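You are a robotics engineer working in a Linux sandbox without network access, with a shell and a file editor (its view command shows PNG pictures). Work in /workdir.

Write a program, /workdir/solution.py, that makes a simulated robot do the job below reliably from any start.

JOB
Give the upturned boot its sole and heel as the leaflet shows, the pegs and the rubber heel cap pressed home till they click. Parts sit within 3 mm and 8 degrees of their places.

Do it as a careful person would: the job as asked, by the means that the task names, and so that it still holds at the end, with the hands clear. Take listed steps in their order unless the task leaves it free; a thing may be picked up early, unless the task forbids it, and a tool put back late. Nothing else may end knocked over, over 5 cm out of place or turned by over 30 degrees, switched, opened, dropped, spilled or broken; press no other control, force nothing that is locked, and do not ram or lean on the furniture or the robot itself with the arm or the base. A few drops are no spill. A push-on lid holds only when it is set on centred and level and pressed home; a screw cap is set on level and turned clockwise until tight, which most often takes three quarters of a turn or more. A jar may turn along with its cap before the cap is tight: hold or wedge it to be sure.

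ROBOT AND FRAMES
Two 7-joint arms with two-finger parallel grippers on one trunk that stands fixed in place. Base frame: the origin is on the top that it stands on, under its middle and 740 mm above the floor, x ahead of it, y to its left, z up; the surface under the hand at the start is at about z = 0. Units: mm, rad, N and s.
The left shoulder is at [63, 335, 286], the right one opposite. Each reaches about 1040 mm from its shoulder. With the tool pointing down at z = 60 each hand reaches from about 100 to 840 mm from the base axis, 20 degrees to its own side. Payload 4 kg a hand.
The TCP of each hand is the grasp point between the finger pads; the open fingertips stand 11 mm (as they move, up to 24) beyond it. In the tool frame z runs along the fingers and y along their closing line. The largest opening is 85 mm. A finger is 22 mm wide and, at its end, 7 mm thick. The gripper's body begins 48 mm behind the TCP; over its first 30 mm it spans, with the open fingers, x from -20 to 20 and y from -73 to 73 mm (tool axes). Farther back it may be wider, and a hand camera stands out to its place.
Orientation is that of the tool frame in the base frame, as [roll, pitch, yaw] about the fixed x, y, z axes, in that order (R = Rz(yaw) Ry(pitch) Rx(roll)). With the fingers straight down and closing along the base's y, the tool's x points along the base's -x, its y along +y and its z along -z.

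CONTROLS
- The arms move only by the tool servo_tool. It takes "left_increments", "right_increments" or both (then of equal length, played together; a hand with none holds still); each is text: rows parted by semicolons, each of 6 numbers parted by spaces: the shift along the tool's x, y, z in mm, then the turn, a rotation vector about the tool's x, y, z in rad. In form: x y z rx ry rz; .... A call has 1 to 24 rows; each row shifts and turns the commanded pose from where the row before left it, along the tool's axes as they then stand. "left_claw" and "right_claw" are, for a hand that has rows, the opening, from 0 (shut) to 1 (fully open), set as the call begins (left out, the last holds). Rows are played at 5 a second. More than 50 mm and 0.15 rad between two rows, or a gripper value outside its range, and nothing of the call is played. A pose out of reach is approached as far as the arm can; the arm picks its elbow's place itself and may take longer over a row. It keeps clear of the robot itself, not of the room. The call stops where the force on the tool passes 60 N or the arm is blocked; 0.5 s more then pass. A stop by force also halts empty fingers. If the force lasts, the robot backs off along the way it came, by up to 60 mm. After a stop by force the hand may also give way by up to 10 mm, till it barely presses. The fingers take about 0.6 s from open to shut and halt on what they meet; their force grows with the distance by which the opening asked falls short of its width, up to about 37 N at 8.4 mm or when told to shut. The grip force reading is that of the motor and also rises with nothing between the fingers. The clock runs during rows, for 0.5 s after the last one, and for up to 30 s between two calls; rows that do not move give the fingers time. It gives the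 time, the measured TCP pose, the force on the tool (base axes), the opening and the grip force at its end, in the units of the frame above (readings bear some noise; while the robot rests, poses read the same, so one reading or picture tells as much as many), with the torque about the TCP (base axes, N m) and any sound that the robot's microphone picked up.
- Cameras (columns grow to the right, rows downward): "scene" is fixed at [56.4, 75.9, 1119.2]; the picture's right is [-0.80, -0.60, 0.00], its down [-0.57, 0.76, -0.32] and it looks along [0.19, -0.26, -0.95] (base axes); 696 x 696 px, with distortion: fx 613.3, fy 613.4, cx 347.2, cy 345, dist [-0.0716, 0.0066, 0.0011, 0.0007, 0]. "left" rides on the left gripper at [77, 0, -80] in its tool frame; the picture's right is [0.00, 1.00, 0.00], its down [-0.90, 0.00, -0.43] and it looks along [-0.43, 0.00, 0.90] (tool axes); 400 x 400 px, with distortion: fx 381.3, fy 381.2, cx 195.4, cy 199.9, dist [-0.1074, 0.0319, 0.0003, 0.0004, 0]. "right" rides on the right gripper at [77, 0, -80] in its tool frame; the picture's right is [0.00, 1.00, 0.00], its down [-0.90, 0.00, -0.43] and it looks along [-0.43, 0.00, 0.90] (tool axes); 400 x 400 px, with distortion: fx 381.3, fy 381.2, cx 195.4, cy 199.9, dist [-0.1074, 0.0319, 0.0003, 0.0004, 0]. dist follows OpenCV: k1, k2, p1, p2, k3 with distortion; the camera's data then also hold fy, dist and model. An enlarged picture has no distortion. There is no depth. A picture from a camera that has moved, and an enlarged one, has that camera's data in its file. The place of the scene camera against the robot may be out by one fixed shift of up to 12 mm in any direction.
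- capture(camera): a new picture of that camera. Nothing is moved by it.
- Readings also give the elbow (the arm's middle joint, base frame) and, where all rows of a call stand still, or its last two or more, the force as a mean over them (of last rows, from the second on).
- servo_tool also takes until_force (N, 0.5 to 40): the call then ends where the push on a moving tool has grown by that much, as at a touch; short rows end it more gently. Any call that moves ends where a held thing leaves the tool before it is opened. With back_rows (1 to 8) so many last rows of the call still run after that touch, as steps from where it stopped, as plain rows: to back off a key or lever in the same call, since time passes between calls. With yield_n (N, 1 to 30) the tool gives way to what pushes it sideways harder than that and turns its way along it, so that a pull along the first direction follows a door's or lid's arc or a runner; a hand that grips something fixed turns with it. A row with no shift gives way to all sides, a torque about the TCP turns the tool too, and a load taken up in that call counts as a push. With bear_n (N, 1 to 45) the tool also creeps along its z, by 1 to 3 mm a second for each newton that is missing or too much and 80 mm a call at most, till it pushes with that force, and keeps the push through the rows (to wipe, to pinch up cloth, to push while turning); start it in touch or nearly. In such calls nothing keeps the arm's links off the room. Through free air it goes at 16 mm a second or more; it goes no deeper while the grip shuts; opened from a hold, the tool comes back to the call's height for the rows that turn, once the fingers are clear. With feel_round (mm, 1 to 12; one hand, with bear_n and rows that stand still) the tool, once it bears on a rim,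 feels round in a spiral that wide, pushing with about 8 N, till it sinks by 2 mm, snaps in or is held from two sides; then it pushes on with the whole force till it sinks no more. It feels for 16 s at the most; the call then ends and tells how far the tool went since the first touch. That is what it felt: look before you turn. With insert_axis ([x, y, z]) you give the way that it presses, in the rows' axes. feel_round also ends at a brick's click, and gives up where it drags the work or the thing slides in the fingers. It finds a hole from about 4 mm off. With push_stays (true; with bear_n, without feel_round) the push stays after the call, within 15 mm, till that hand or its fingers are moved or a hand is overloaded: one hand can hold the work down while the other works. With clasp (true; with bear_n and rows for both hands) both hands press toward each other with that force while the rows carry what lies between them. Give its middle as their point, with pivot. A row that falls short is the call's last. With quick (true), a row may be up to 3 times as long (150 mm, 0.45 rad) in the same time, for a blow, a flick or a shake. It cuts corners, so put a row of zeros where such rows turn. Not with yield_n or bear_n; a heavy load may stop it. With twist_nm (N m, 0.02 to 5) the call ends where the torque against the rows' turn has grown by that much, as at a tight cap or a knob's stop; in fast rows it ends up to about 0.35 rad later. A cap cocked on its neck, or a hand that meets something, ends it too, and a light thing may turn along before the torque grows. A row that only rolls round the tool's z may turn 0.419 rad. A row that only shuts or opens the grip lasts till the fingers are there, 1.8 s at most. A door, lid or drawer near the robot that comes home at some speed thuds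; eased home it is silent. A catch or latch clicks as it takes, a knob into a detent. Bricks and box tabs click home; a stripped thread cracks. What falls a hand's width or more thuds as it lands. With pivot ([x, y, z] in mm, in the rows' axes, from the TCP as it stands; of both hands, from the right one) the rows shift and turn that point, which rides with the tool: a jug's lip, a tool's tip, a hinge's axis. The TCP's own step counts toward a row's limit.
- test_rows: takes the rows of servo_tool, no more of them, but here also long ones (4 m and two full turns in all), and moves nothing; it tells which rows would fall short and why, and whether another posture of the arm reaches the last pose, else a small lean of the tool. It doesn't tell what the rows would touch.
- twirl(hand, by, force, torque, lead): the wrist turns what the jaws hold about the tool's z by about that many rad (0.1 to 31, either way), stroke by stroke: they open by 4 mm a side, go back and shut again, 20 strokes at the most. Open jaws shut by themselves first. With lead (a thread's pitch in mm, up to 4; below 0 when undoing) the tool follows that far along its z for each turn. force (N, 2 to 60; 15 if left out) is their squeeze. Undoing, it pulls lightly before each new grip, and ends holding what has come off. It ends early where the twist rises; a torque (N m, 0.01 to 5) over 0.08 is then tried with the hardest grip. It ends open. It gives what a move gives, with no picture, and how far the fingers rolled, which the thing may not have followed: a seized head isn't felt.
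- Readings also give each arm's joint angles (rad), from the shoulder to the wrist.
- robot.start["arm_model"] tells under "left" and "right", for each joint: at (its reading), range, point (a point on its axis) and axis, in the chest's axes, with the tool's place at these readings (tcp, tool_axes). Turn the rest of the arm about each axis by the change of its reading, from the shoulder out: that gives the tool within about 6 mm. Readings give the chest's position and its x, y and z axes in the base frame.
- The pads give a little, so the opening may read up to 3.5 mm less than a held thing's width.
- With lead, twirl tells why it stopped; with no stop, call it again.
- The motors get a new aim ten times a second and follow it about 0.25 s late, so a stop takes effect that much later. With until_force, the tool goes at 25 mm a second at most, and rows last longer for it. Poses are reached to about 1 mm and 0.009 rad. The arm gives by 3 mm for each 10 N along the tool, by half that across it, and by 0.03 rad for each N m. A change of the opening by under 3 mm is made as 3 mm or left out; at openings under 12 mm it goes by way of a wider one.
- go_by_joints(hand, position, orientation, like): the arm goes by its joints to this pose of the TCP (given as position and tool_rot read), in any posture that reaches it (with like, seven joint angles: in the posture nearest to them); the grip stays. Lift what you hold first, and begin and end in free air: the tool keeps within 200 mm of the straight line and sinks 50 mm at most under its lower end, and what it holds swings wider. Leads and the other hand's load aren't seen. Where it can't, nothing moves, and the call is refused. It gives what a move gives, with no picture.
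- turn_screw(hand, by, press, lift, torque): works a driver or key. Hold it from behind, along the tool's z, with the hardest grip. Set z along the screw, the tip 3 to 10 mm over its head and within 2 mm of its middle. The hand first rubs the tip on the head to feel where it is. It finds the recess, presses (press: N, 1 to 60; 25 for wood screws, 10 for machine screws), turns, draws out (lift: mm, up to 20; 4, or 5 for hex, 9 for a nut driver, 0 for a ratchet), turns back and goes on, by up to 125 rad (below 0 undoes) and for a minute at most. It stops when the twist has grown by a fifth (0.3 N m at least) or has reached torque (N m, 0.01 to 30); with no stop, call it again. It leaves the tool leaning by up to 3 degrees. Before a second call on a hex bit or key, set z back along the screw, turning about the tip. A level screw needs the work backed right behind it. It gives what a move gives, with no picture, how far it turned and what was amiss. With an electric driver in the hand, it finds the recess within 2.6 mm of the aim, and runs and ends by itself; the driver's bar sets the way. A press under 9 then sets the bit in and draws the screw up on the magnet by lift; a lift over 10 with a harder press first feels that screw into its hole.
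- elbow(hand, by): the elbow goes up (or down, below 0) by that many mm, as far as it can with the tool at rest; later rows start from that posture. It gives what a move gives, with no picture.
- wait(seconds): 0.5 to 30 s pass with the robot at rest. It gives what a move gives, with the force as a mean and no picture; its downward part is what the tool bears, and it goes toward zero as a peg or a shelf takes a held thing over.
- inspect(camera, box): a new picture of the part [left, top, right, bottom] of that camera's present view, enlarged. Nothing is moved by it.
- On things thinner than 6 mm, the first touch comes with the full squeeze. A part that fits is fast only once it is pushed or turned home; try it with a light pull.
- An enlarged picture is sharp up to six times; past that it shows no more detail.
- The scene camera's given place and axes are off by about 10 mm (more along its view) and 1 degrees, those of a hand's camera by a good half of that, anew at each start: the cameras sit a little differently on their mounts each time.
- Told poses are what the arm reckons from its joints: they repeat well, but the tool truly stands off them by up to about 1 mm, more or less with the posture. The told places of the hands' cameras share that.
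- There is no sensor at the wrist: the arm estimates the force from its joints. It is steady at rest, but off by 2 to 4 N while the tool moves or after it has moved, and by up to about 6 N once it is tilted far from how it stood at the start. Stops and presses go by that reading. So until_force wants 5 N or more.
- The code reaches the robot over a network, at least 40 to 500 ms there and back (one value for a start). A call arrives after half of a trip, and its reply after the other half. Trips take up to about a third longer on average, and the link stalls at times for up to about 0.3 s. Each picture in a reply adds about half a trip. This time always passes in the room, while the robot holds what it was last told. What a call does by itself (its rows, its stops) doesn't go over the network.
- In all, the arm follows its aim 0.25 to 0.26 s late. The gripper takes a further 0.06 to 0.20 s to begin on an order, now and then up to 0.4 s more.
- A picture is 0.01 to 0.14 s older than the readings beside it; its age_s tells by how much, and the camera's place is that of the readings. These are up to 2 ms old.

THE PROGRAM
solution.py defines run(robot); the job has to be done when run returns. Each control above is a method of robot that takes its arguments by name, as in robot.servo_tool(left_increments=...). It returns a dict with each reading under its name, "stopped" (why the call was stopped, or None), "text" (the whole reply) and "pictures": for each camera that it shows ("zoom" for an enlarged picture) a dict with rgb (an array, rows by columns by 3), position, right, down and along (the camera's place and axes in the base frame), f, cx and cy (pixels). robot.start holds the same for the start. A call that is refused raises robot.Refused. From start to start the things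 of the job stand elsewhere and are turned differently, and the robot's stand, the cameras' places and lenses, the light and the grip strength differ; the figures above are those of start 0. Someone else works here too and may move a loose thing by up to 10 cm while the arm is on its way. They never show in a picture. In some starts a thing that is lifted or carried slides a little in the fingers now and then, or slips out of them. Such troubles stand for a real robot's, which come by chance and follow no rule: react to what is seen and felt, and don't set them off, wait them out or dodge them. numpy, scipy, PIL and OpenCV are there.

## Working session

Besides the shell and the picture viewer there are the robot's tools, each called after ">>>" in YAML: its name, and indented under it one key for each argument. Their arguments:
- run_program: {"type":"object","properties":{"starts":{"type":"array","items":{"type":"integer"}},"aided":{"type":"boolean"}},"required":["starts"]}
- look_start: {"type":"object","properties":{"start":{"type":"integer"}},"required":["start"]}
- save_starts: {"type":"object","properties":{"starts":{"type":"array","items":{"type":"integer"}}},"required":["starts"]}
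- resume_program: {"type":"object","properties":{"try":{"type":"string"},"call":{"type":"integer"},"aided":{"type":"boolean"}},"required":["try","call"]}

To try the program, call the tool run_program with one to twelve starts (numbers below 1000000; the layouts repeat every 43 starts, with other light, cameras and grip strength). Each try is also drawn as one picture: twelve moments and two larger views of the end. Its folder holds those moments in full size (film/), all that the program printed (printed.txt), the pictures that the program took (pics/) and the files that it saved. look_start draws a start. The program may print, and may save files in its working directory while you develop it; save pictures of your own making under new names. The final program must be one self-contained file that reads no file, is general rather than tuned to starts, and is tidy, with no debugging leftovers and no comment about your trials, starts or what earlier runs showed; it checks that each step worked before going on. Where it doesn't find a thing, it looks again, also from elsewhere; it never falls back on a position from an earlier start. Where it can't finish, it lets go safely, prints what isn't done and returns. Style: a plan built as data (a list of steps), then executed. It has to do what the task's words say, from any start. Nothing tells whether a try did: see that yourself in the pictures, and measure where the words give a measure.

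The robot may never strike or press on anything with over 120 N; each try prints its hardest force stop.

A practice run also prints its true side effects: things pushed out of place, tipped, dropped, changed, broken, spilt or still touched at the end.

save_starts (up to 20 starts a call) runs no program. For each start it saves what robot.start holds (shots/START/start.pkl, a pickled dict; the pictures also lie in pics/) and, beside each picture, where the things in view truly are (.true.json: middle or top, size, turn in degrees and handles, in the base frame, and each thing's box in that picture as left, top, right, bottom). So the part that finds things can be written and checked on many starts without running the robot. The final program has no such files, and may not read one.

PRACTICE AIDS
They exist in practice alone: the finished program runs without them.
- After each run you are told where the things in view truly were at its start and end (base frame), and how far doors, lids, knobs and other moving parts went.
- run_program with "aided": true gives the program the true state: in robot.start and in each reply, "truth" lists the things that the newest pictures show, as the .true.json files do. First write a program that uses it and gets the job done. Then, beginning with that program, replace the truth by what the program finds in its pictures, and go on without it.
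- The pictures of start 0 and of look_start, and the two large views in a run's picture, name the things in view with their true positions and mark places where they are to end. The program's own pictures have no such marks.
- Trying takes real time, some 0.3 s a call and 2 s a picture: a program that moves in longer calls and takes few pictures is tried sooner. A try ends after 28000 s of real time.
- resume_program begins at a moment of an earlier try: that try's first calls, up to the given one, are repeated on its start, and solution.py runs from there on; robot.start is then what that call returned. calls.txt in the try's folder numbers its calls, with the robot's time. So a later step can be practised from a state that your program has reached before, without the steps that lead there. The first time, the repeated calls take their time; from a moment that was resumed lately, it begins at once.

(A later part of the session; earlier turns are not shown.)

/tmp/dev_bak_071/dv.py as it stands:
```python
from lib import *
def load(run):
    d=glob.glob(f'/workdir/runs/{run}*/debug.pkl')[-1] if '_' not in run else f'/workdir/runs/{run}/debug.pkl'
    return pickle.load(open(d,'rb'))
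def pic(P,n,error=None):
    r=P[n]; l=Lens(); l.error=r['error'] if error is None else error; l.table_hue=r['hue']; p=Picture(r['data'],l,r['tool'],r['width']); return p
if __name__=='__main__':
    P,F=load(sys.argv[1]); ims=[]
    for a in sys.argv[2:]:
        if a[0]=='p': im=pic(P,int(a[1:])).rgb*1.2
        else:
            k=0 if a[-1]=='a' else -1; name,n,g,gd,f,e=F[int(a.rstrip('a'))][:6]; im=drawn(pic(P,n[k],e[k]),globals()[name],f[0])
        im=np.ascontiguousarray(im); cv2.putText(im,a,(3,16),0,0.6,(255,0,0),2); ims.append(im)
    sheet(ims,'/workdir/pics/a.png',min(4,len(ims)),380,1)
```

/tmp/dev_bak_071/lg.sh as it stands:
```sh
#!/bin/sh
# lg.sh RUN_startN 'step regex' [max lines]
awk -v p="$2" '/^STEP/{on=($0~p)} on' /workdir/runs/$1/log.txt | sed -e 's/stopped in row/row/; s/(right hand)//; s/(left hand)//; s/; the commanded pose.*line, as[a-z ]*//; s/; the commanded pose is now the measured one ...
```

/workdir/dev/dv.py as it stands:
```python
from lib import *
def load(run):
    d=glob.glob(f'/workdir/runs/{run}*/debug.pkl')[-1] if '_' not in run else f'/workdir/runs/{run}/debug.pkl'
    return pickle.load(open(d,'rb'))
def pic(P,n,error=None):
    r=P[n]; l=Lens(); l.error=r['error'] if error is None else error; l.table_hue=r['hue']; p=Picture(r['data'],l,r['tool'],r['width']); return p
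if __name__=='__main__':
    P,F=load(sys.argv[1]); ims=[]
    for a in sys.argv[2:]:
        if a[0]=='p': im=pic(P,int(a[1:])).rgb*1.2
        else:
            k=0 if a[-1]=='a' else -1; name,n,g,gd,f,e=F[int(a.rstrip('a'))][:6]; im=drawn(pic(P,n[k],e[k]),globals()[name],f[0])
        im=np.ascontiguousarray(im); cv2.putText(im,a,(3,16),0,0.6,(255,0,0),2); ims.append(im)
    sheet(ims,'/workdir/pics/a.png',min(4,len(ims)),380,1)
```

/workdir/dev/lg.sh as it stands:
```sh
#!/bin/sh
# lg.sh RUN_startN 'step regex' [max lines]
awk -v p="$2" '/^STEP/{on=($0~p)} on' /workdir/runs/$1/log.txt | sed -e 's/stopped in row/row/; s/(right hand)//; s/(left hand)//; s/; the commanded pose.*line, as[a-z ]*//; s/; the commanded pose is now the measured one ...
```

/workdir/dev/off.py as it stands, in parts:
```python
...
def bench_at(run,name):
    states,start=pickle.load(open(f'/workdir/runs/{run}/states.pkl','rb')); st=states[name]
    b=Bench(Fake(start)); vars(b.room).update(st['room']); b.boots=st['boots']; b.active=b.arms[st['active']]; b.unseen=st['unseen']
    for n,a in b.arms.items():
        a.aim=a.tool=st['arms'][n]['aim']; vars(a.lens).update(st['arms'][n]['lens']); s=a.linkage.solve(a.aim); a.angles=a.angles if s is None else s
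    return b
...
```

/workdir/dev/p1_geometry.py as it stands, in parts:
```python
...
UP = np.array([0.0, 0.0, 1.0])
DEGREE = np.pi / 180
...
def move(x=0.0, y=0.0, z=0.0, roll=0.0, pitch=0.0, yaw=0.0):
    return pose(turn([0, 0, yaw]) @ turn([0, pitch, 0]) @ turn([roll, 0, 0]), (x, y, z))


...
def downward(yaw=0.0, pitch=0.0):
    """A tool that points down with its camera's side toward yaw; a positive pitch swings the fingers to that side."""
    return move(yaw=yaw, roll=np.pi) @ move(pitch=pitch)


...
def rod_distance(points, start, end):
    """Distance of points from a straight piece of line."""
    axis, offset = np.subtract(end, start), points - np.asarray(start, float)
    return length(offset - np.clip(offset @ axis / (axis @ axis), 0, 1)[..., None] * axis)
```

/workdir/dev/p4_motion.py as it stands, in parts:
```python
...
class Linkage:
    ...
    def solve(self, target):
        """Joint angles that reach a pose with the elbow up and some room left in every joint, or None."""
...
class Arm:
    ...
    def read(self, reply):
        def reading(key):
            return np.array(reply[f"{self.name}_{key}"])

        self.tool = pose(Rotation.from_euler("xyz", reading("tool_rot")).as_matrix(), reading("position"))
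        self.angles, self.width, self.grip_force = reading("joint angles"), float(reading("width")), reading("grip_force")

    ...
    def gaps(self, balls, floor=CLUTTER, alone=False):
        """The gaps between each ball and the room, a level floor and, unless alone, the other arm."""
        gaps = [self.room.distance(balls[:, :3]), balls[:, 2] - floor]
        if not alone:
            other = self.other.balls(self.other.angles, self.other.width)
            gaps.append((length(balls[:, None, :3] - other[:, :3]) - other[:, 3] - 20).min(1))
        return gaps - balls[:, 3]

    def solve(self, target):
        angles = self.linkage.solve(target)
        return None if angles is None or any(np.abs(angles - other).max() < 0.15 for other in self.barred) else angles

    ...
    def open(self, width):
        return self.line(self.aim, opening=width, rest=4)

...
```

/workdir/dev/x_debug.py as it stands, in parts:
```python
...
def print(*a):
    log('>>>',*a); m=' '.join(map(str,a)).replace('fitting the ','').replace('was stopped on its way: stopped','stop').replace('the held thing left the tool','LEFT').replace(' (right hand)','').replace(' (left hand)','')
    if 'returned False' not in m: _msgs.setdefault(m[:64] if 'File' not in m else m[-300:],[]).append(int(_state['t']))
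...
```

>>> run_program:
  starts: [153,154,155,156,157,158,159,160,161,162,163,164]

```text
start 153: the program ran to its end; ended at 764 s after 353 calls; force stops 0; side effects: none; picture: runs/089_start153/film.png
truly, at the start (base frame, mm): leather midsole middle [311.0, 127.0, 7.0], turned 120.0 degrees; rubber outsole middle [100.0, 106.0, 12.0], turned -174.0 degrees; brown heel lift middle [374.0, -240.0, 19.0], turned -79.0 degrees; cream heel lift middle [343.0, -74.0, 19.0], turned -79.0 degrees; red heel lift middle [359.0, -157.0, 19.0], turned -79.0 degrees; steel shank middle [245.0, -93.0, 19.0], turned -79.0 degrees; cork filler middle [261.0, -177.0, 19.0], turned -79.0 degrees; beech peg middle [134.0, -122.0, 21.0], turned -96.0 degrees; beech peg middle [129.0, -162.0, 21.0], turned -96.0 degrees; beech peg middle [125.0, -201.0, 21.0], turned -96.0 degrees; rubber heel cap middle [276.0, -260.0, 21.0], turned -79.0 degrees; leaflet middle [548.0, 19.0, 133.0], turned -89.0 degrees; heel board middle [305.0, -168.0, 9.0], turned -79.0 degrees
truly, at the end (base frame, mm): leather midsole middle [218.0, 47.0, 150.0], turned -90.0 degrees; rubber outsole middle [218.0, 47.0, 154.0], turned -90.0 degrees; brown heel lift middle [217.0, 114.0, 154.0], turned -90.0 degrees; cream heel lift middle [217.0, 113.0, 159.0], turned -89.0 degrees; red heel lift middle [217.0, 114.0, 163.0], turned -90.0 degrees; beech peg middle [205.0, 104.0, 152.0], turned -75.0 degrees; beech peg middle [229.0, 104.0, 152.0], turned -60.0 degrees; beech peg middle [217.0, 126.0, 152.0], turned -135.0 degrees; rubber heel cap middle [217.0, 113.0, 170.0], turned -90.0 degrees; sole board middle [288.0, 341.0, 14.0], turned -97.0 degrees; leaflet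 middle [548.0, 19.0, 133.0], turned -89.0 degrees; peg block middle [130.0, -162.0, 8.0], turned -96.0 degrees; heel board middle [305.0, -168.0, 9.0], turned -79.0 degrees
steel shank: settle True @316 | leather midsole: the fingers met something on their way down @357 | rubber outsole: the left arm has no free way @443x2 | rubber outsole: set_down @477 | refused @477 | The sole and the heel are fitted. @764

start 154: the program ran to its end; ended at 596 s after 319 calls; force stops 0; side effects: none; picture: runs/089_start154/film.png
truly, at the start (base frame, mm): leather midsole middle [492.0, 392.0, 12.0], turned 146.0 degrees; rubber outsole middle [226.0, 302.0, 6.0], turned -94.0 degrees; brown heel lift middle [477.0, -296.0, 19.0], turned -93.0 degrees; cream heel lift middle [485.0, -127.0, 19.0], turned -93.0 degrees; red heel lift middle [481.0, -212.0, 19.0], turned -93.0 degrees; steel shank middle [386.0, -123.0, 19.0], turned -93.0 degrees; cork filler middle [382.0, -208.0, 19.0], turned -93.0 degrees; beech peg middle [191.0, -32.0, 21.0], turned -70.0 degrees; beech peg middle [205.0, -69.0, 21.0], turned -70.0 degrees; beech peg middle [219.0, -107.0, 21.0], turned -70.0 degrees; rubber heel cap middle [377.0, -293.0, 21.0], turned -93.0 degrees; heel board middle [427.0, -210.0, 9.0], turned -93.0 degrees; leaflet middle [641.0, 67.0, 133.0], turned -90.0 degrees; peg block middle [205.0, -69.0, 8.0], turned -70.0 degrees; sole board middle [412.0, 305.0, 14.0], turned -95.0 degrees
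truly, at the end (base frame, mm): leather midsole middle [318.0, 47.0, 150.0], turned -90.0 degrees; rubber outsole middle [318.0, 47.0, 154.0], turned -90.0 degrees; brown heel lift middle [317.0, 115.0, 154.0], turned -91.0 degrees; cream heel lift middle [317.0, 114.0, 159.0], turned -90.0 degrees; red heel lift middle [316.0, 114.0, 163.0], turned -90.0 degrees; beech peg middle [329.0, 104.0, 152.0], turned -105.0 degrees; rubber heel cap middle [317.0, 113.0, 170.0], turned -90.0 degrees; peg block middle [205.0, -70.0, 8.0], turned -70.0 degrees; sole board middle [412.0, 305.0, 14.0], turned -95.0 degrees; leaflet middle [641.0, 67.0, 133.0], turned -90.0 degrees; heel board middle [427.0, -210.0, 9.0], turned -93.0 degrees
cork filler: settle True @326 | rubber outsole: it yields, and has to be taken by its middle @398 | The sole and the heel are fitted. @596

start 155: the program ran to its end; ended at 426 s after 185 calls; force stops 0; side effects: none; picture: runs/089_start155/film.png
truly, at the start (base frame, mm): leather midsole middle [270.0, 380.0, 18.0], turned -140.0 degrees; rubber outsole middle [128.0, 27.0, 6.0], turned 72.0 degrees; brown heel lift middle [432.0, -346.0, 19.0], turned -91.0 degrees; cream heel lift middle [435.0, -176.0, 19.0], turned -91.0 degrees; red heel lift middle [434.0, -261.0, 19.0], turned -91.0 degrees; steel shank middle [336.0, -175.0, 19.0], turned -91.0 degrees; cork filler middle [334.0, -260.0, 19.0], turned -91.0 degrees; beech peg middle [200.0, -152.0, 21.0], turned -87.0 degrees; beech peg middle [202.0, -192.0, 21.0], turned -87.0 degrees; beech peg middle [204.0, -232.0, 21.0], turned -87.0 degrees; rubber heel cap middle [332.0, -345.0, 21.0], turned -91.0 degrees; leaflet middle [593.0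, 53.0, 133.0], turned -91.0 degrees; heel board middle [379.0, -261.0, 9.0], turned -91.0 degrees; peg block middle [202.0, -192.0, 8.0], turned -87.0 degrees
truly, at the end (base frame, mm): leather midsole middle [270.0, 380.0, 18.0], turned -140.0 degrees; rubber outsole middle [128.0, 27.0, 6.0], turned 72.0 degrees; brown heel lift middle [432.0, -346.0, 19.0], turned -91.0 degrees; cream heel lift middle [435.0, -176.0, 19.0], turned -91.0 degrees; red heel lift middle [434.0, -261.0, 19.0], turned -91.0 degrees; steel shank middle [267.0, 60.0, 145.0], turned -89.0 degrees; cork filler middle [271.0, 8.0, 150.0], turned -90.0 degrees; beech peg middle [255.0, 104.0, 152.0], turned -60.0 degrees; beech peg middle [279.0, 104.0, 152.0], turned -60.0 degrees; beech peg middle [267.0, 126.0, 152.0], turned -90.0 degrees; rubber heel cap middle [332.0, -345.0, 21.0], turned -91.0 degrees; sole board middle [339.0, 359.0, 14.0], turned -83.0 degrees; peg block middle [202.0, -191.0, 8.0], turned -87.0 degrees; leaflet middle [593.0, 53.0, 133.0], turned -91.0 degrees; heel board middle [379.0, -261.0, 9.0], turned -91.0 degrees
leather midsole: the right arm has no free way @320x10 | Not done: leather midsole, rubber outsole, brown heel lift, crea @426

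start 156: the program ran to its end; ended at 834 s after 437 calls; force stops 0; side effects: none; picture: runs/089_start156/film.png
truly, at the start (base frame, mm): leather midsole middle [339.0, 218.0, 21.0], turned 82.0 degrees; rubber outsole middle [160.0, 10.0, 10.0], turned -61.0 degrees; brown heel lift middle [389.0, -352.0, 19.0], turned -92.0 degrees; cream heel lift middle [395.0, -183.0, 19.0], turned -92.0 degrees; red heel lift middle [392.0, -268.0, 19.0], turned -92.0 degrees; steel shank middle [296.0, -180.0, 19.0], turned -92.0 degrees; cork filler middle [293.0, -265.0, 19.0], turned -92.0 degrees; rubber heel cap middle [289.0, -349.0, 21.0], turned -92.0 degrees; leaflet middle [587.0, 71.0, 133.0], turned -89.0 degrees; heel board middle [337.0, -267.0, 9.0], turned -92.0 degrees
truly, at the end (base frame, mm): leather midsole middle [268.0, -3.0, 150.0], turned -90.0 degrees; rubber outsole middle [268.0, -3.0, 154.0], turned -90.0 degrees; brown heel lift middle [267.0, 65.0, 154.0], turned -90.0 degrees; cream heel lift middle [267.0, 65.0, 159.0], turned -90.0 degrees; red heel lift middle [267.0, 64.0, 163.0], turned -90.0 degrees; beech peg middle [255.0, 54.0, 152.0], turned -90.0 degrees; beech peg middle [279.0, 54.0, 152.0], turned -120.0 degrees; beech peg middle [267.0, 76.0, 152.0], turned 120.0 degrees; rubber heel cap middle [267.0, 63.0, 170.0], turned -90.0 degrees; sole board middle [283.0, 296.0, 14.0], turned -112.0 degrees; leaflet middle [587.0, 71.0, 133.0], turned -89.0 degrees; peg block middle [102.0, -192.0, 8.0], turned -87.0 degrees; heel board middle [337.0, -267.0, 9.0], turned -92.0 degrees
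refused @256 | cork filler: settle False @371x6 | cork filler: the fingers did not close on it @402x3 | cork filler: the right hand stop in row 3: LEFT; the commanded p @515 | rubber outsole: it yields, and has to be taken by its middle @628 | The sole and the heel are fitted. @834

start 157: the program ran to its end; ended at 740 s after 346 calls; force stops 0; side effects: none; picture: runs/089_start157/film.png
truly, at the start (base frame, mm): leather midsole middle [462.0, 302.0, 14.0], turned -116.0 degrees; rubber outsole middle [282.0, 387.0, 15.0], turned -132.0 degrees; brown heel lift middle [459.0, -352.0, 19.0], turned -86.0 degrees; cream heel lift middle [446.0, -183.0, 19.0], turned -86.0 degrees; red heel lift middle [453.0, -268.0, 19.0], turned -86.0 degrees; steel shank middle [347.0, -192.0, 19.0], turned -86.0 degrees; cork filler middle [353.0, -276.0, 19.0], turned -86.0 degrees; beech peg middle [238.0, -123.0, 21.0], turned -127.0 degrees; beech peg middle [214.0, -154.0, 21.0], turned -127.0 degrees; beech peg middle [189.0, -186.0, 21.0], turned -127.0 degrees; rubber heel cap middle [359.0, -361.0, 21.0], turned -86.0 degrees; leaflet middle [642.0, 120.0, 133.0], turned -91.0 degrees; heel board middle [398.0, -273.0, 9.0], turned -86.0 degrees; peg block middle [214.0, -154.0, 8.0], turned -127.0 degrees
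truly, at the end (base frame, mm): leather midsole middle [318.0, 47.0, 150.0], turned -90.0 degrees; rubber outsole middle [318.0, 47.0, 154.0], turned -89.0 degrees; brown heel lift middle [317.0, 115.0, 154.0], turned -90.0 degrees; cream heel lift middle [317.0, 115.0, 159.0], turned -90.0 degrees; red heel lift middle [317.0, 114.0, 163.0], turned -89.0 degrees; beech peg middle [305.0, 104.0, 152.0], turned -75.0 degrees; beech peg middle [329.0, 104.0, 152.0], turned -106.0 degrees; beech peg middle [317.0, 126.0, 152.0], turned -120.0 degrees; rubber heel cap middle [317.0, 113.0, 170.0], turned -90.0 degrees; sole board middle [360.0, 310.0, 14.0], turned -118.0 degrees; leaflet middle [642.0, 120.0, 133.0], turned -91.0 degrees; peg block middle [214.0, -155.0, 8.0], turned -127.0 degrees
rubber outsole: it yields, and has to be taken by its middle @439x2 | The sole and the heel are fitted. @739

start 158: the program ran to its end; ended at 615 s after 308 calls; force stops 0; side effects: none; picture: runs/089_start158/film.png
truly, at the start (base frame, mm): leather midsole middle [431.0, 35.0, 11.0], turned -136.0 degrees; rubber outsole middle [225.0, 233.0, 11.0], turned 135.0 degrees; brown heel lift middle [455.0, -331.0, 19.0], turned -91.0 degrees; cream heel lift middle [459.0, -162.0, 19.0], turned -91.0 degrees; red heel lift middle [457.0, -247.0, 19.0], turned -91.0 degrees; steel shank middle [359.0, -160.0, 19.0], turned -91.0 degrees; cork filler middle [357.0, -245.0, 19.0], turned -91.0 degrees; rubber heel cap middle [355.0, -330.0, 21.0], turned -91.0 degrees; leaflet middle [641.0, 78.0, 133.0], turned -88.0 degrees; heel board middle [402.0, -246.0, 9.0], turned -91.0 degrees
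truly, at the end (base frame, mm): leather midsole middle [317.0, 47.0, 150.0], turned -90.0 degrees; rubber outsole middle [318.0, 46.0, 154.0], turned -91.0 degrees; brown heel lift middle [317.0, 114.0, 154.0], turned -90.0 degrees; cream heel lift middle [317.0, 115.0, 159.0], turned -90.0 degrees; red heel lift middle [317.0, 114.0, 163.0], turned -90.0 degrees; beech peg middle [329.0, 104.0, 152.0], turned -165.0 degrees; beech peg middle [317.0, 126.0, 153.0], turned -149.0 degrees; rubber heel cap middle [317.0, 113.0, 170.0], turned -90.0 degrees; sole board middle [356.0, 314.0, 14.0], turned -91.0 degrees; leaflet middle [641.0, 78.0, 133.0], turned -88.0 degrees; peg block middle [123.0, -138.0, 8.0], turned -124.0 degrees
rubber outsole: it yields, and has to be taken by its middle @404 | The sole and the heel are fitted. @614

start 159: the program ran to its end; ended at 612 s after 317 calls; force stops 0; side effects: none; picture: runs/089_start159/film.png
truly, at the start (base frame, mm): leather midsole middle [226.0, 191.0, 5.0], turned 93.0 degrees; rubber outsole middle [423.0, 249.0, 11.0], turned -173.0 degrees; brown heel lift middle [446.0, -218.0, 19.0], turned -96.0 degrees; cream heel lift middle [464.0, -49.0, 19.0], turned -96.0 degrees; red heel lift middle [455.0, -134.0, 19.0], turned -96.0 degrees; steel shank middle [365.0, -39.0, 19.0], turned -96.0 degrees; cork filler middle [356.0, -124.0, 19.0], turned -96.0 degrees; beech peg middle [219.0, -81.0, 21.0], turned -76.0 degrees; beech peg middle [229.0, -120.0, 21.0], turned -76.0 degrees; beech peg middle [238.0, -159.0, 21.0], turned -76.0 degrees; rubber heel cap middle [346.0, -208.0, 21.0], turned -96.0 degrees; leaflet middle [641.0, 265.0, 133.0], turned -92.0 degrees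; heel board middle [401.0, -129.0, 9.0], turned -96.0 degrees; peg block middle [229.0, -120.0, 8.0], turned -76.0 degrees; sole board middle [377.0, 417.0, 14.0], turned -90.0 degrees
truly, at the end (base frame, mm): leather midsole middle [318.0, 147.0, 150.0], turned -90.0 degrees; rubber outsole middle [318.0, 146.0, 154.0], turned -90.0 degrees; brown heel lift middle [317.0, 215.0, 154.0], turned -90.0 degrees; cream heel lift middle [317.0, 214.0, 159.0], turned -90.0 degrees; red heel lift middle [317.0, 214.0, 163.0], turned -90.0 degrees; beech peg middle [305.0, 204.0, 152.0], turned -75.0 degrees; beech peg middle [329.0, 204.0, 152.0], turned -75.0 degrees; beech peg middle [317.0, 226.0, 152.0], turned -43.0 degrees; rubber heel cap middle [317.0, 213.0, 170.0], turned -90.0 degrees; sole board middle [377.0, 417.0, 14.0], turned -90.0 degrees; leaflet middle [641.0, 265.0, 133.0], turned -92.0 degrees; peg block middle [229.0, -121.0, 8.0], turned -76.0 degrees
leather midsole: set_down @336 | The sole and the heel are fitted. @612

start 160: the program ran to its end; ended at 649 s after 333 calls; force stops 0; side effects: none; picture: runs/089_start160/film.png
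truly, at the start (base frame, mm): leather midsole middle [357.0, 354.0, 22.0], turned -83.0 degrees; rubber outsole middle [194.0, 203.0, 9.0], turned -9.0 degrees; brown heel lift middle [450.0, -334.0, 19.0], turned -97.0 degrees; cream heel lift middle [469.0, -165.0, 19.0], turned -97.0 degrees; red heel lift middle [459.0, -250.0, 19.0], turned -97.0 degrees; steel shank middle [370.0, -155.0, 19.0], turned -97.0 degrees; cork filler middle [360.0, -239.0, 19.0], turned -97.0 degrees; rubber heel cap middle [350.0, -323.0, 21.0], turned -97.0 degrees; leaflet middle [633.0, 58.0, 133.0], turned -90.0 degrees; heel board middle [405.0, -245.0, 9.0], turned -97.0 degrees
truly, at the end (base frame, mm): leather midsole middle [317.0, 46.0, 150.0], turned -90.0 degrees; rubber outsole middle [317.0, 47.0, 154.0], turned -91.0 degrees; brown heel lift middle [317.0, 115.0, 154.0], turned -90.0 degrees; cream heel lift middle [317.0, 114.0, 159.0], turned -90.0 degrees; red heel lift middle [317.0, 115.0, 163.0], turned -90.0 degrees; beech peg middle [329.0, 104.0, 152.0], turned -74.0 degrees; beech peg middle [317.0, 126.0, 152.0], turned -60.0 degrees; rubber heel cap middle [317.0, 113.0, 170.0], turned -90.0 degrees; sole board middle [285.0, 319.0, 14.0], turned -71.0 degrees; leaflet middle [633.0, 58.0, 133.0], turned -90.0 degrees; peg block middle [153.0, -95.0, 8.0], turned -107.0 degrees
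rubber outsole: it yields, and has to be taken by its middle @445 | The sole and the heel are fitted. @649

start 161: the program ran to its end; ended at 598 s after 314 calls; force stops 0; side effects: none; picture: runs/089_start161/film.png
truly, at the start (base frame, mm): leather midsole middle [326.0, 346.0, 15.0], turned 26.0 degrees; rubber outsole middle [138.0, 64.0, 6.0], turned -112.0 degrees; brown heel lift middle [399.0, -366.0, 19.0], turned -87.0 degrees; cream heel lift middle [390.0, -197.0, 19.0], turned -87.0 degrees; red heel lift middle [394.0, -282.0, 19.0], turned -87.0 degrees; steel shank middle [290.0, -204.0, 19.0], turned -87.0 degrees; cork filler middle [295.0, -289.0, 19.0], turned -87.0 degrees; rubber heel cap middle [300.0, -373.0, 21.0], turned -87.0 degrees; leaflet middle [573.0, -38.0, 133.0], turned -90.0 degrees; heel board middle [340.0, -286.0, 9.0], turned -87.0 degrees
truly, at the end (base frame, mm): leather midsole middle [268.0, -3.0, 150.0], turned -91.0 degrees; rubber outsole middle [267.0, -3.0, 154.0], turned -90.0 degrees; brown heel lift middle [267.0, 65.0, 154.0], turned -90.0 degrees; cream heel lift middle [267.0, 65.0, 159.0], turned -90.0 degrees; red heel lift middle [267.0, 64.0, 163.0], turned -90.0 degrees; beech peg middle [279.0, 54.0, 152.0], turned -90.0 degrees; beech peg middle [267.0, 76.0, 152.0], turned -135.0 degrees; rubber heel cap middle [267.0, 63.0, 170.0], turned -90.0 degrees; leaflet middle [573.0, -38.0, 133.0], turned -90.0 degrees; sole board middle [317.0, 311.0, 14.0], turned -92.0 degrees; peg block middle [78.0, -164.0, 8.0], turned -59.0 degrees
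leather midsole: probe [-1.4  0. ] @366 | rubber outsole: it yields, and has to be taken by its middle @401 | The sole and the heel are fitted. @597

start 162: the program ran to its end; ended at 770 s after 313 calls; force stops 0; side effects: none; picture: runs/089_start162/film.png
truly, at the start (base frame, mm): leather midsole middle [195.0, 142.0, 9.0], turned -131.0 degrees; rubber outsole middle [-138.0, 183.0, 18.0], turned 46.0 degrees; brown heel lift middle [494.0, -118.0, 19.0], turned -51.0 degrees; cream heel lift middle [387.0, 14.0, 19.0], turned -51.0 degrees; red heel lift middle [441.0, -52.0, 19.0], turned -51.0 degrees; steel shank middle [310.0, -50.0, 19.0], turned -51.0 degrees; cork filler middle [364.0, -116.0, 19.0], turned -51.0 degrees; rubber heel cap middle [417.0, -182.0, 21.0], turned -51.0 degrees; leaflet middle [262.0, 358.0, 133.0], turned -44.0 degrees; heel board middle [399.0, -87.0, 9.0], turned -51.0 degrees; peg block middle [168.0, -127.0, 8.0], turned -44.0 degrees
truly, at the end (base frame, mm): leather midsole middle [120.0, 45.0, 150.0], turned -45.0 degrees; rubber outsole middle [120.0, 45.0, 154.0], turned -46.0 degrees; brown heel lift middle [71.0, 93.0, 154.0], turned -45.0 degrees; cream heel lift middle [72.0, 93.0, 159.0], turned -46.0 degrees; red heel lift middle [73.0, 93.0, 163.0], turned -46.0 degrees; beech peg middle [71.0, 77.0, 152.0], turned -58.0 degrees; beech peg middle [89.0, 94.0, 152.0], turned 3.0 degrees; beech peg middle [64.0, 101.0, 152.0], turned -33.0 degrees; rubber heel cap middle [73.0, 92.0, 170.0], turned -45.0 degrees; leaflet middle [262.0, 358.0, 133.0], turned -44.0 degrees; sole board middle [-125.0, 199.0, 14.0], turned -30.0 degrees; peg block middle [168.0, -127.0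, 8.0], turned -44.0 degrees
rubber outsole: it yields, and has to be taken by its middle @492 | The sole and the heel are fitted. @769

start 163: the program ran to its end; ended at 900 s after 438 calls; force stops 0; side effects: none; picture: runs/089_start163/film.png
truly, at the start (base frame, mm): leather midsole middle [416.0, 461.0, 13.0], turned 104.0 degrees; rubber outsole middle [203.0, 446.0, 14.0], turned -157.0 degrees; brown heel lift middle [479.0, -247.0, 19.0], turned -93.0 degrees; cream heel lift middle [487.0, -78.0, 19.0], turned -93.0 degrees; red heel lift middle [483.0, -163.0, 19.0], turned -93.0 degrees; steel shank middle [387.0, -74.0, 19.0], turned -93.0 degrees; cork filler middle [384.0, -159.0, 19.0], turned -93.0 degrees; rubber heel cap middle [379.0, -244.0, 21.0], turned -93.0 degrees; leaflet middle [595.0, 206.0, 133.0], turned -89.0 degrees; heel board middle [429.0, -161.0, 9.0], turned -93.0 degrees; peg block middle [174.0, -45.0, 8.0], turned -71.0 degrees
truly, at the end (base frame, mm): leather midsole middle [318.0, 146.0, 150.0], turned -90.0 degrees; rubber outsole middle [318.0, 147.0, 154.0], turned -90.0 degrees; brown heel lift middle [316.0, 215.0, 154.0], turned -90.0 degrees; cream heel lift middle [316.0, 214.0, 159.0], turned -90.0 degrees; red heel lift middle [317.0, 214.0, 163.0], turned -90.0 degrees; beech peg middle [329.0, 204.0, 153.0], turned -31.0 degrees; rubber heel cap middle [317.0, 213.0, 170.0], turned -90.0 degrees; leaflet middle [595.0, 206.0, 133.0], turned -89.0 degrees; sole board middle [308.0, 445.0, 14.0], turned -114.0 degrees; peg block middle [174.0, -45.0, 8.0], turned -71.0 degrees
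peg 1: press @170 | peg 3: probe [-1.4  0. ] @273 | leather midsole: the pegs did not find the holes @399x2 | leather midsole: set_down @418 | leather midsole: probe [1.4 0. ] @481 | rubber outsole: it yields, and has to be taken by its middle @519 | rubber outsole: the left hand stop in row 5: LEFT; the commanded @543x2 | rubber outsole: the fingers met something on their way down @596x2 | rubber outsole: drag_out @606 | rubber outsole: no hand could take it where it lay @624 | rubber outsole: the left hand stop in row 3: LEFT; the commanded @669 | The sole and the heel are fitted. @899

start 164: the program ran to its end; ended at 579 s after 306 calls; force stops 0; side effects: none; picture: runs/089_start164/film.png
truly, at the start (base frame, mm): leather midsole middle [425.0, 125.0, 9.0], turned -143.0 degrees; rubber outsole middle [253.0, 222.0, 9.0], turned 76.0 degrees; brown heel lift middle [474.0, -327.0, 19.0], turned -85.0 degrees; cream heel lift middle [458.0, -158.0, 19.0], turned -85.0 degrees; red heel lift middle [466.0, -243.0, 19.0], turned -85.0 degrees; steel shank middle [359.0, -169.0, 19.0], turned -85.0 degrees; cork filler middle [367.0, -254.0, 19.0], turned -85.0 degrees; rubber heel cap middle [374.0, -338.0, 21.0], turned -85.0 degrees; leaflet middle [639.0, 72.0, 133.0], turned -91.0 degrees; heel board middle [412.0, -249.0, 9.0], turned -85.0 degrees
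truly, at the end (base frame, mm): leather midsole middle [318.0, 47.0, 150.0], turned -90.0 degrees; rubber outsole middle [318.0, 47.0, 154.0], turned -90.0 degrees; brown heel lift middle [317.0, 115.0, 154.0], turned -90.0 degrees; cream heel lift middle [316.0, 115.0, 159.0], turned -90.0 degrees; red heel lift middle [317.0, 115.0, 163.0], turned -91.0 degrees; beech peg middle [329.0, 104.0, 152.0], turned -165.0 degrees; rubber heel cap middle [317.0, 113.0, 170.0], turned -90.0 degrees; sole board middle [375.0, 318.0, 14.0], turned -91.0 degrees; leaflet middle [639.0, 72.0, 133.0], turned -91.0 degrees; peg block middle [119.0, -88.0, 8.0], turned -113.0 degrees
rubber outsole: it yields, and has to be taken by its middle @386 | The sole and the heel are fitted. @578
```

```bash
cd /workdir; dev/lg.sh 089_start155 'midsole' 30 170; ls runs/089_start155; cat dev/off.py
```

```text
STEP leather midsole call 153
 l reach t318 #154 [258.4 365.8 204.5] err [ 0.17 -0.19 0.28 0.03 0.17 0.01] w14.8/0 F[-1. -1. 0.] 
 l line t320 #155 [258.4 365.8 204.5] err [ 0.17 -0.19 0.28 0.03 0.17 0.01] w85.2/0 F[-1. -1. -0.] {'opening': 85.0} 
 fit47 MIDSOLE p[51] (329.62 431.55 21.24 | -0.24 9.08 -139.74) sup 1.00 moved [ 2.77 -1.83 7.49 -0.1 9.08 -1.71]
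 fit48 MIDSOLE p[52] (329.53 431.51 21.79 | -0.18 9.26 -139.73) sup 1.00 moved [ 0.04 -0.02 0.29 0.06 0.19 0.01]
 grip right (13.34 0.02 21.23 | 180.00 -10.00 180.00) pitch 10 cost 0.0 side 1 cpu 0.4
 route right None cpu 1.5
 r reach t312 #157 [305.7 411. 83.1] err [-226.13 283.72 -225.62 -7.08 -18.73 40.16] w50.8/0 F[ 0. -2. 1.] 
 route right None cpu 1.6
 r reach t312 #157 [305.7 411. 83.1] err [-226.13 283.72 -225.62 -7.08 -18.73 40.16] w50.8/0 F[ 0. -2. 1.] 
 route right None cpu 2.4
 r reach t312 #157 [305.7 411. 83.1] err [-226.13 283.72 -225.62 -7.08 -18.73 40.16] w50.8/0 F[ 0. -2. 1.] 
 route right None cpu 2.2
 r reach t312 #157 [305.7 411. 83.1] err [-226.13 283.72 -225.62 -7.08 -18.73 40.16] w50.8/0 F[ 0. -2. 1.] 
 route right None cpu 1.8
 r reach t312 #157 [305.7 411. 83.1] err [-226.13 283.72 -225.62 -7.08 -18.73 40.16] w50.8/0 F[ 0. -2. 1.] 
>>> leather midsole: the right arm has no free way
 l reach t331 #158 [257.4 363.2 212.4] err [ 0.39 -0.16 -0.32 -0.1 0.17 0.01] w85.2/0 F[-1. -1. -2.] 
 fit49 MIDSOLE p[53] (329.53 431.41 20.73 | -0.16 8.92 -139.77) sup 1.00 moved [-0.18 -1.33 -0.58 -0.02 8.92 -1.76]
 fit50 MIDSOLE p[54] (329.41 431.36 21.52 | -0.09 9.16 -139.75) sup 1.00 moved [ 0.05 -0.03 0.47 0.06 0.24 0.02]
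 grip right (23.27 -0.21 20.83 | 180.00 -10.00 180.00) pitch 10 cost 0.5 side 1 cpu 0.6
 route right None cpu 3.3
 r reach t312 #160 [298. 404.9 80.9] err [-216.48 284.43 -223.63 -6.96 -18.67 40.14] w50.8/0 F[ 0. -2. 1.] 
 route right None cpu 2.5
 r reach t312 #160 [298. 404.9 80.9] err [-216.48 284.43 -223.63 -6.96 -18.67 40.14] w50.8/0 F[ 0. -2. 1.] 
 route right None cpu 3.7
 r reach t312 #160 [298. 404.9 80.9] err [-216.48 284.43 -223.63 -6.96 -18.67 40.14] w50.8/0 F[ 0. -2. 1.] 
 route right None cpu 2.0
 r reach t312 #160 [298. 404.9 80.9] err [-216.48 284.43 -223.63 -6.96 -18.67 40.14] w50.8/0 F[ 0. -2. 1.] 
 route right None cpu 3.7
calls.txt
debug.pkl
film
film.png
log.txt
noroute0.pkl
noroute1.pkl
noroute2.pkl
noroute3.pkl
pics
printed.txt
solution.py
states.pkl
from dv import *
class Fake:
    class Refused(Exception): pass
    def __init__(s,start): s.start=start
def bench_at(run,name):
    states,start=pickle.load(open(f'/workdir/runs/{run}/states.pkl','rb')); st=states[name]
    b=Bench(Fake(start)); vars(b.room).update(st['room']); b.boots=st['boots']; b.active=b.arms[st['active']]; b.unseen=st['unseen']
    for n,a in b.arms.items():
        a.aim=a.tool=st['arms'][n]['aim']; vars(a.lens).update(st['arms'][n]['lens']); s=a.linkage.solve(a.aim); a.angles=a.angles if s is None else s
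    return b
def put(a,tool,width=None):
    a.aim=a.tool=tool; a.angles=a.linkage.solve(tool); a.width=width or a.width
```

```bash
cd /workdir/dev; cat > /tmp/t1.py <<'EOF'
from off import *
b=bench_at('089_start155','leather midsole')
room,arms,name,target=pickle.load(open('/workdir/runs/089_start155/noroute0.pkl','rb'))
vars(b.room).update(room)
for n,(aim,ang,w,load) in arms.items():
    a=b.arms[n]; a.aim=a.tool=aim; a.angles=ang; a.width=w; a.load=load
arm=b.right; idle=b.left
print(arm.aim[:3,3],idle.aim[:3,3],target[:3,3], idle.linkage.shoulder, arm.linkage.shoulder)
places=[np.array([329.5,431.5,21]),b.room.boot[:3,3]]
def distance(angles):
    balls = idle.balls(angles, idle.width)
    rods = [(place * [1, 1, 0], place * [1, 1, 0] + 700 * UP) for place in places]
    rods += [(top, arm.linkage.shoulder + 400 * UP) for _, top in rods]
    return min(np.min(rod_distance(balls[:, :3], *rod) - balls[:, 3]) for rod in rods)
print('now',distance(idle.angles))
for yaw, (reach, height, pitch) in product(np.arange(-120, 121, 15), ((270, 330, 0), (400, 400, 10), (380, 660, 40))):
    tool = move(*idle.linkage.shoulder[:2], height, yaw=yaw * DEGREE) @ move(reach) @ downward(0, pitch * DEGREE)
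    angles = idle.solve(tool)
    if angles is not None:
        g=idle.gaps(idle.balls(angles,85))
        print(yaw,reach,tool[:3,3].round(),'gaps',g.min(1).round(),'dist %.0f'%distance(angles),'dj %.1f'%np.abs(angles - idle.angles).max())
n,o=b.room.walls; print(np.c_[n,o].round(2)[::4])
EOF
PYTHONPATH=.:$PYTHONPATH python3 /tmp/t1.py
```

```text
[270.2    7.84 220.5 ] [258.43 365.78 204.51] [305.7  411.02  83.07] [ 60.  329.9 285.7] [  60.  -330.1  285.7]
now 30.71385516523997
-120 270 [-75.  96. 330.] gaps [  1. 277. 202.] dist 152 dj 1.8
-120 400 [-140.  -17.  400.] gaps [-14. 346. 211.] dist 165 dj 1.8
-120 380 [-130.    1.  660.] gaps [-32. 366. 197.] dist 147 dj 1.8
-105 270 [-10.  69. 330.] gaps [-48. 277. 131.] dist 150 dj 1.7
-105 400 [-44. -56. 400.] gaps [-88. 346. 114.] dist 137 dj 1.7
-105 380 [-38. -37. 660.] gaps [-53. 366. 109.] dist 120 dj 1.7
-90 270 [ 60.  60. 330.] gaps [ -9. 277.  67.] dist 84 dj 1.7
-90 400 [ 60. -70. 400.] gaps [  1. 346.  25.] dist 49 dj 1.7
-90 380 [ 60. -50. 660.] gaps [-17. 366.  37.] dist 31 dj 1.7
-75 270 [130.  69. 330.] gaps [ 48. 277.   1.] dist 30 dj 1.7
-75 400 [164. -56. 400.] gaps [ 48. 346. -64.] dist -29 dj 1.7
-75 380 [158. -37. 660.] gaps [ 48. 366.   5.] dist -3 dj 1.7
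-60 270 [195.  96. 330.] gaps [ 48. 277. -50.] dist 0 dj 1.7
-60 400 [260. -17. 400.] gaps [ 48. 346. -87.] dist -44 dj 1.7
-60 380 [250.   1. 660.] gaps [ 48. 366.   5.] dist -13 dj 1.7
-45 270 [251. 139. 330.] gaps [ 48. 277. -31.] dist -35 dj 1.7
-45 400 [343.  47. 400.] gaps [ 48. 346. -67.] dist -50 dj 1.7
-45 380 [329.  61. 660.] gaps [ 48. 366.  40.] dist -18 dj 1.7
-30 270 [294. 195. 330.] gaps [ 48. 277.  46.] dist -10 dj 1.7
-30 400 [406. 130. 400.] gaps [ 48. 346.  24.] dist -36 dj 1.7
-30 380 [389. 140. 660.] gaps [ 48. 366.  97.] dist 35 dj 1.7
-15 270 [321. 260. 330.] gaps [ 48. 277. 110.] dist -9 dj 1.7
-15 400 [446. 226. 400.] gaps [ 48. 346. 116.] dist -34 dj 1.7
-15 380 [427. 232. 660.] gaps [ 48. 366. 169.] dist 38 dj 1.7
0 270 [330. 330. 330.] gaps [ 48. 277. 176.] dist -6 dj 1.7
0 400 [460. 330. 400.] gaps [ 48. 346. 214.] dist -46 dj 1.7
0 380 [440. 330. 660.] gaps [ 48. 366. 248.] dist 23 dj 1.7
15 270 [321. 400. 330.] gaps [ 48. 277. 248.] dist -23 dj 1.7
15 400 [446. 433. 400.] gaps [ 48. 346. 253.] dist -34 dj 1.7
15 380 [427. 428. 660.] gaps [ 48. 366. 268.] dist -10 dj 1.7
30 270 [294. 465. 330.] gaps [ 48. 277. 260.] dist -7 dj 1.7
30 400 [406. 530. 400.] gaps [ 45. 346. 258.] dist -7 dj 1.7
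30 380 [389. 520. 660.] gaps [ 48. 366. 261.] dist 20 dj 1.7
45 270 [251. 521. 330.] gaps [ 32. 277. 255.] dist 45 dj 1.7
45 400 [343. 613. 400.] gaps [-44. 346. 261.] dist 67 dj 1.7
45 380 [329. 599. 660.] gaps [ -4. 366. 253.] dist 81 dj 1.7
60 270 [195. 564. 330.] gaps [-21. 277. 249.] dist 117 dj 1.7
60 400 [260. 676. 400.] gaps [-118.  346.  264.] dist 130 dj 1.7
60 380 [250. 659. 660.] gaps [-56. 366. 243.] dist 154 dj 1.7
75 270 [130. 591. 330.] gaps [-60. 277. 243.] dist 167 dj 1.7
75 400 [164. 716. 400.] gaps [-165.  346.  266.] dist 172 dj 1.7
75 380 [158. 697. 660.] gaps [-91. 366. 232.] dist 164 dj 1.7
90 270 [ 60. 600. 330.] gaps [-94. 277. 238.] dist 157 dj 1.8
90 400 [ 60. 730. 400.] gaps [-200.  346.  267.] dist 180 dj 1.8
90 380 [ 60. 710. 660.] gaps [-125.  366.  222.] dist 147 dj 1.8
105 270 [-10. 591. 330.] gaps [-114.  277.  234.] dist 147 dj 2.1
105 400 [-44. 716. 400.] gaps [-226.  346.  268.] dist 187 dj 2.1
105 380 [-38. 697. 660.] gaps [-143.  366.  215.] dist 132 dj 2.1
120 270 [-75. 564. 330.] gaps [-110.  277.  231.] dist 139 dj 2.3
120 400 [-140.  676.  400.] gaps [-220.  346.  267.] dist 192 dj 2.3
120 380 [-130.  659.  660.] gaps [-139.  366.  211.] dist 118 dj 2.3
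[[  0.94  -0.34 811.33]
 [  1.    -0.   692.79]
 [  0.94   0.34 751.14]
 [  0.77   0.64 832.69]
 [  0.5    0.87 824.47]
 [  0.17   0.98 720.84]
 [ -0.17   0.98 600.73]]
```

```bash
cd /workdir/dev; cat > /tmp/t2.py <<'EOF'
exec(open('/tmp/t1.py').read().split("for yaw,")[0])
print(idle.linkage.low.round(2),idle.linkage.high.round(2))
for (reach,height,pitch) in ((200,420,0),(170,300,-10),(250,760,45),(250,850,70),(300,900,80),(200,950,90),(150,500,0),(120,400,-20)):
  out=[]
  for yaw in np.arange(-120, 181, 30):
    tool = move(*idle.linkage.shoulder[:2], height, yaw=yaw * DEGREE) @ move(reach) @ downward(0, pitch * DEGREE)
    angles = idle.solve(tool)
    if angles is not None:
        g=idle.gaps(idle.balls(angles,85)); last=angles
        out.append('%d:g%.0f/d%.0f'%(yaw,g.min(),distance(angles)))
  print((reach,height,pitch),last.round(1) if out else '',*out)
EOF
PYTHONPATH=.:$PYTHONPATH python3 /tmp/t2.py
```

```text
[270.2    7.84 220.5 ] [258.43 365.78 204.51] [305.7  411.02  83.07] [ 60.  329.9 285.7] [  60.  -330.1  285.7]
now 30.71385516523997
[-3.05 -2.2  -3.05  0.03 -3.05 -2.04 -3.05] [3.05 2.2  3.05 2.53 3.05 2.04 3.05]
(200, 420, 0) [ 3.  -0.3 -0.1  1.7 -0.   1.7  0.1] -120:g29/d139 -90:g29/d99 -60:g5/d15 -30:g48/d-24 0:g48/d-16 30:g48/d7 60:g40/d110 90:g-28/d131 120:g-41/d82 150:g21/d55 180:g48/d64
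(170, 300, -10) [ 3.  -0.2 -0.1  2.1 -0.   1.4  0.1] -120:g34/d146 -90:g27/d114 -60:g30/d31 -30:g48/d29 0:g48/d38 30:g48/d10 60:g47/d115 90:g-14/d143 120:g-26/d110 150:g24/d90 180:g48/d96
(250, 760, 45) [ 3.  -0.2 -0.   0.7 -0.1  1.9  0.1] -120:g38/d141 -90:g44/d105 -60:g48/d52 -30:g48/d54 0:g48/d47 180:g48/d74
(250, 850, 70) [-1.   0.4 -2.9  0.8 -1.   1.8  0.5] -120:g41/d245 -90:g49/d170 -60:g36/d143 -30:g48/d140 180:g49/d140
(300, 900, 80) [-3.  -0.4  0.   0.9  0.2  1.3 -0.1] -120:g-4/d15 -90:g19/d17 30:g48/d172 60:g13/d195 90:g-48/d120 120:g-54/d53 150:g-8/d16 180:g48/d14
(200, 950, 90) [ 1.2  0.4  2.8  0.8  1.5  1.7 -0.5] -120:g49/d13 -90:g49/d54 -60:g49/d126 -30:g49/d207 0:g48/d217 60:g49/d263 90:g48/d228 120:g47/d175 150:g49/d112 180:g49/d51
(150, 500, 0) 
(120, 400, -20) [-3.  -0.2  0.1  1.8  0.   1.9 -0.1] -120:g39/d143 -90:g45/d89 -60:g48/d-8 -30:g48/d-50 0:g48/d-46 30:g48/d18 60:g48/d127 90:g-7/d139 120:g-17/d100 150:g33/d78 180:g48/d74
```

```bash
cd /workdir; dev/lg.sh 089_start153 'outsole' 120 170 | grep -vE "fit" | cut -c1-150 | awk '!/route left None/{print}' | awk '{k=$1 $2 $3 $5 $6 $7; if(k!=p)print; p=k}' | head -60
```

```text
STEP rubber outsole call 193
 l reach t405 #194 [ 87.8 112. 201.9] err [ 0.12 -0.5 0.23 0.11 0.23 -0.05] w62.1/0 F[1. 1. 1.] 
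 l line t407 #195 [ 87.8 112. 201.9] err [ 0.2 -0.55 0.26 0.02 0.23 -0.15] w84.8/0 F[1. 1. 1.] {'opening': 85.0} 
 grip left (78.81 -0.77 23.97 | -179.22 -9.77 -0.13) pitch 0 cost 5.5 side 1 cpu 1.1
 l reach t425 #200 [103.3 102.1 72.5] err [ 0.28 0.12 -0.01 -0.02 0.09 -0.04] w84.8/0 F[0. 0. 1.] 
 l line t427 #201 [103.3 102.1 72.5] err [ 0.34 0.31 0.11 -0.02 0.09 -0.04] w69.9/0 F[0. 0. 1.] {'opening': 70.0} 
 l line t429 #203 [100.7 105.5 52.6] err [-0.28 -0.08 0.12 -0.19 0.23 0.16] w69.9/0 F[ 1. -1. 1.] u15 
 l line t432 #204 [ 98.8 106.7 24.7] err [ 0.1 -0.23 -0.26 -0.07 0.23 0.16] w69.9/0 F[-0. 0. 1.] u8 
 l line t434 #205 [ 98.8 106.7 24.7] err [ 0.03 -0.11 -0.86 0.04 0.23 0.15] w42.9/5 F[0. 0. 3.] {'opening': 41.0} 
 l line t435 #206 [ 98.8 106.7 34.7] err [ 0.01 0.35 0.06 -0.13 0.23 0.16] w42.9/4 F[-1. -0. -1.] 
 l line t441 #207 [ 83.8 132.6 47.7] err [-2.65 -6.37 2.02 -0.18 -0.05 0.03] w42.9/5 F[ 0. -1. 0.] u15 left hand out of reach, approached as far as th
 l line t442 #208 [ 83.8 132.6 47.7] err [-1.41 -4.55 0.5 -0.18 -0.05 0.03] w42.9/5 F[-0. -1. -0.] u15 left hand out of reach, approached as far as th
 l line t443 #209 [ 83.8 132.6 69.7] err [-1.02 -5.2 0.29 -0.07 -0.05 0.03] w42.9/5 F[ 0. -0. -0.] 
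 l line t444 #210 [ 83.8 132.6 69.7] err [-0.9 -0.53 -0.05 -0.18 -0.05 0.03] w42.9/4 F[ 0. -1. 0.] 
 l reach t444 #211 [216.4 47.1 212.3] err [-106.48 131.63 127.39 -12.37 -7.04 82.45] w42.9/4 F[ 0. -1. 0.] 
>>> rubber outsole: the left arm has no free way
 l line t460 #213 [ 83.8 132.6 104.7] err [-0.08 -0.76 0.2 -0.18 -0.05 0.03] w42.9/5 F[-0. -0. 0.] u15 
 l reach t460 #214 [217. 47.4 213.2] err [-100.36 131. 96.98 -11.31 -7.97 82.38] w42.9/5 F[-0. -0. 0.] 
>>> rubber outsole: the left arm has no free way
>>> rubber outsole: set_down
 l reach t478 #216 [370. 90. 88.9] err [ 73.72 -279.51 -15.44 0.65 5.83 -89.79] w42.9/5 F[-0. -0. 0.] 
 l reach t478 #216 [280. 540. 88.9] err [ 240.4 -383.52 -15.44 -3.3 4.12 0.15] w42.9/5 F[-0. -0. 0.] 
 l reach t478 #216 [310. 540. 88.9] err [ 270.21 -380.16 -15.44 -3.3 4.12 0.15] w42.9/5 F[-0. -0. 0.] 
 l reach t478 #216 [280. 540. 88.9] err [ 16.44 -452.34 -15.44 -2.14 4.89 -29.83] w42.9/5 F[-0. -0. 0.] 
 l reach t478 #216 [520. 330. 88.9] err [ 455.41 -147.99 -15.44 -3.3 4.12 0.15] w42.9/5 F[-0. -0. 0.] 
 l reach t478 #216 [340. 540. 88.9] err [ 300.03 -376.81 -15.44 -3.3 4.12 0.15] w42.9/5 F[-0. -0. 0.] 
 l reach t478 #216 [340. 90. 88.9] err [ 63.91 251.43 -15.44 -5.15 2.01 60.11] w42.9/5 F[-0. -0. 0.] 
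 l reach t478 #216 [310. 540. 88.9] err [ 43.93 -464.34 -15.44 -2.14 4.89 -29.83] w42.9/5 F[-0. -0. 0.] 
 l reach t478 #216 [370. 540. 88.9] err [ 329.84 -373.45 -15.44 -3.3 4.12 0.15] w42.9/5 F[-0. -0. 0.] 
 l reach t478 #216 [340. 540. 88.9] err [ 71.43 -476.34 -15.44 -2.14 4.89 -29.83] w42.9/5 F[-0. -0. 0.] 
 l reach t478 #216 [340. 90. 88.9] err [ 70.37 -249.7 -15.44 0.65 5.83 -89.79] w42.9/5 F[-0. -0. 0.] 
 l reach t478 #216 [370. 90. 88.9] err [ 75.91 278.92 -15.44 -5.15 2.01 60.11] w42.9/5 F[-0. -0. 0.] 
 l reach t478 #216 [400. 540. 88.9] err [ 359.65 -370.1 -15.44 -3.3 4.12 0.15] w42.9/5 F[-0. -0. 0.] 
 l reach t478 #216 [370. 540. 88.9] err [ 98.92 -488.34 -15.44 -2.14 4.89 -29.83] w42.9/5 F[-0. -0. 0.] 
 l reach t478 #216 [490. 360. 88.9] err [181.16 428.95 -15.44 -5.83 0.65 90.08] w42.9/5 F[-0. -0. 0.] 
 l reach t478 #216 [400. 540. 88.9] err [ 126.42 -500.34 -15.44 -2.14 4.89 -29.83] w42.9/5 F[-0. -0. 0.] 
 l reach t478 #216 [490. 390. 88.9] err [-210.97 -432.31 -15.44 0.65 5.83 -89.79] w42.9/5 F[-0. -0. 0.] 
 l reach t478 #216 [430. 540. 88.9] err [ 153.91 -512.34 -15.44 -2.14 4.89 -29.83] w42.9/5 F[-0. -0. 0.] 
 l reach t478 #216 [430. 510. 88.9] err [ -98.74 -502.84 -15.44 -0.83 5.47 -59.81] w42.9/5 F[-0. -0. 0.] 
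 l reach t478 #216 [280. 540. 88.9] err [-16.44 452.34 -15.44 -6.56 -2.87 150.02] w42.9/5 F[-0. -0. 0.] 
 l reach t478 #216 [310. 540. 88.9] err [-43.93 464.34 -15.44 -6.56 -2.87 150.02] w42.9/5 F[-0. -0. 0.] 
 l reach t478 #216 [520. 360. 88.9] err [-75.4 486.2 -15.44 -6.32 -0.96 120.06] w42.9/5 F[-0. -0. 0.] 
 l reach t478 #216 [280. 540. 88.9] err [-240.4 383.52 -15.44 6.47 5.18 -179.68] w42.9/5 F[-0. -0. 0.] 
 l reach t478 #216 [520. 330. 88.9] err [-320.4 355.87 -15.44 -6.56 -2.87 150.02] w42.9/5 F[-0. -0. 0.] 
 l reach t478 #216 [340. 540. 88.9] err [-71.43 476.34 -15.44 -6.56 -2.87 150.02] w42.9/5 F[-0. -0. 0.] 
 l reach t478 #216 [220. 540. 88.9] err [ 180.78 -390.23 -15.44 -3.3 4.12 0.15] w42.9/5 F[-0. -0. 0.] 
 l reach t478 #216 [460. 510. 88.9] err [-333.57 -415.92 -15.44 0.65 5.83 -89.79] w42.9/5 F[-0. -0. 0.] 
```

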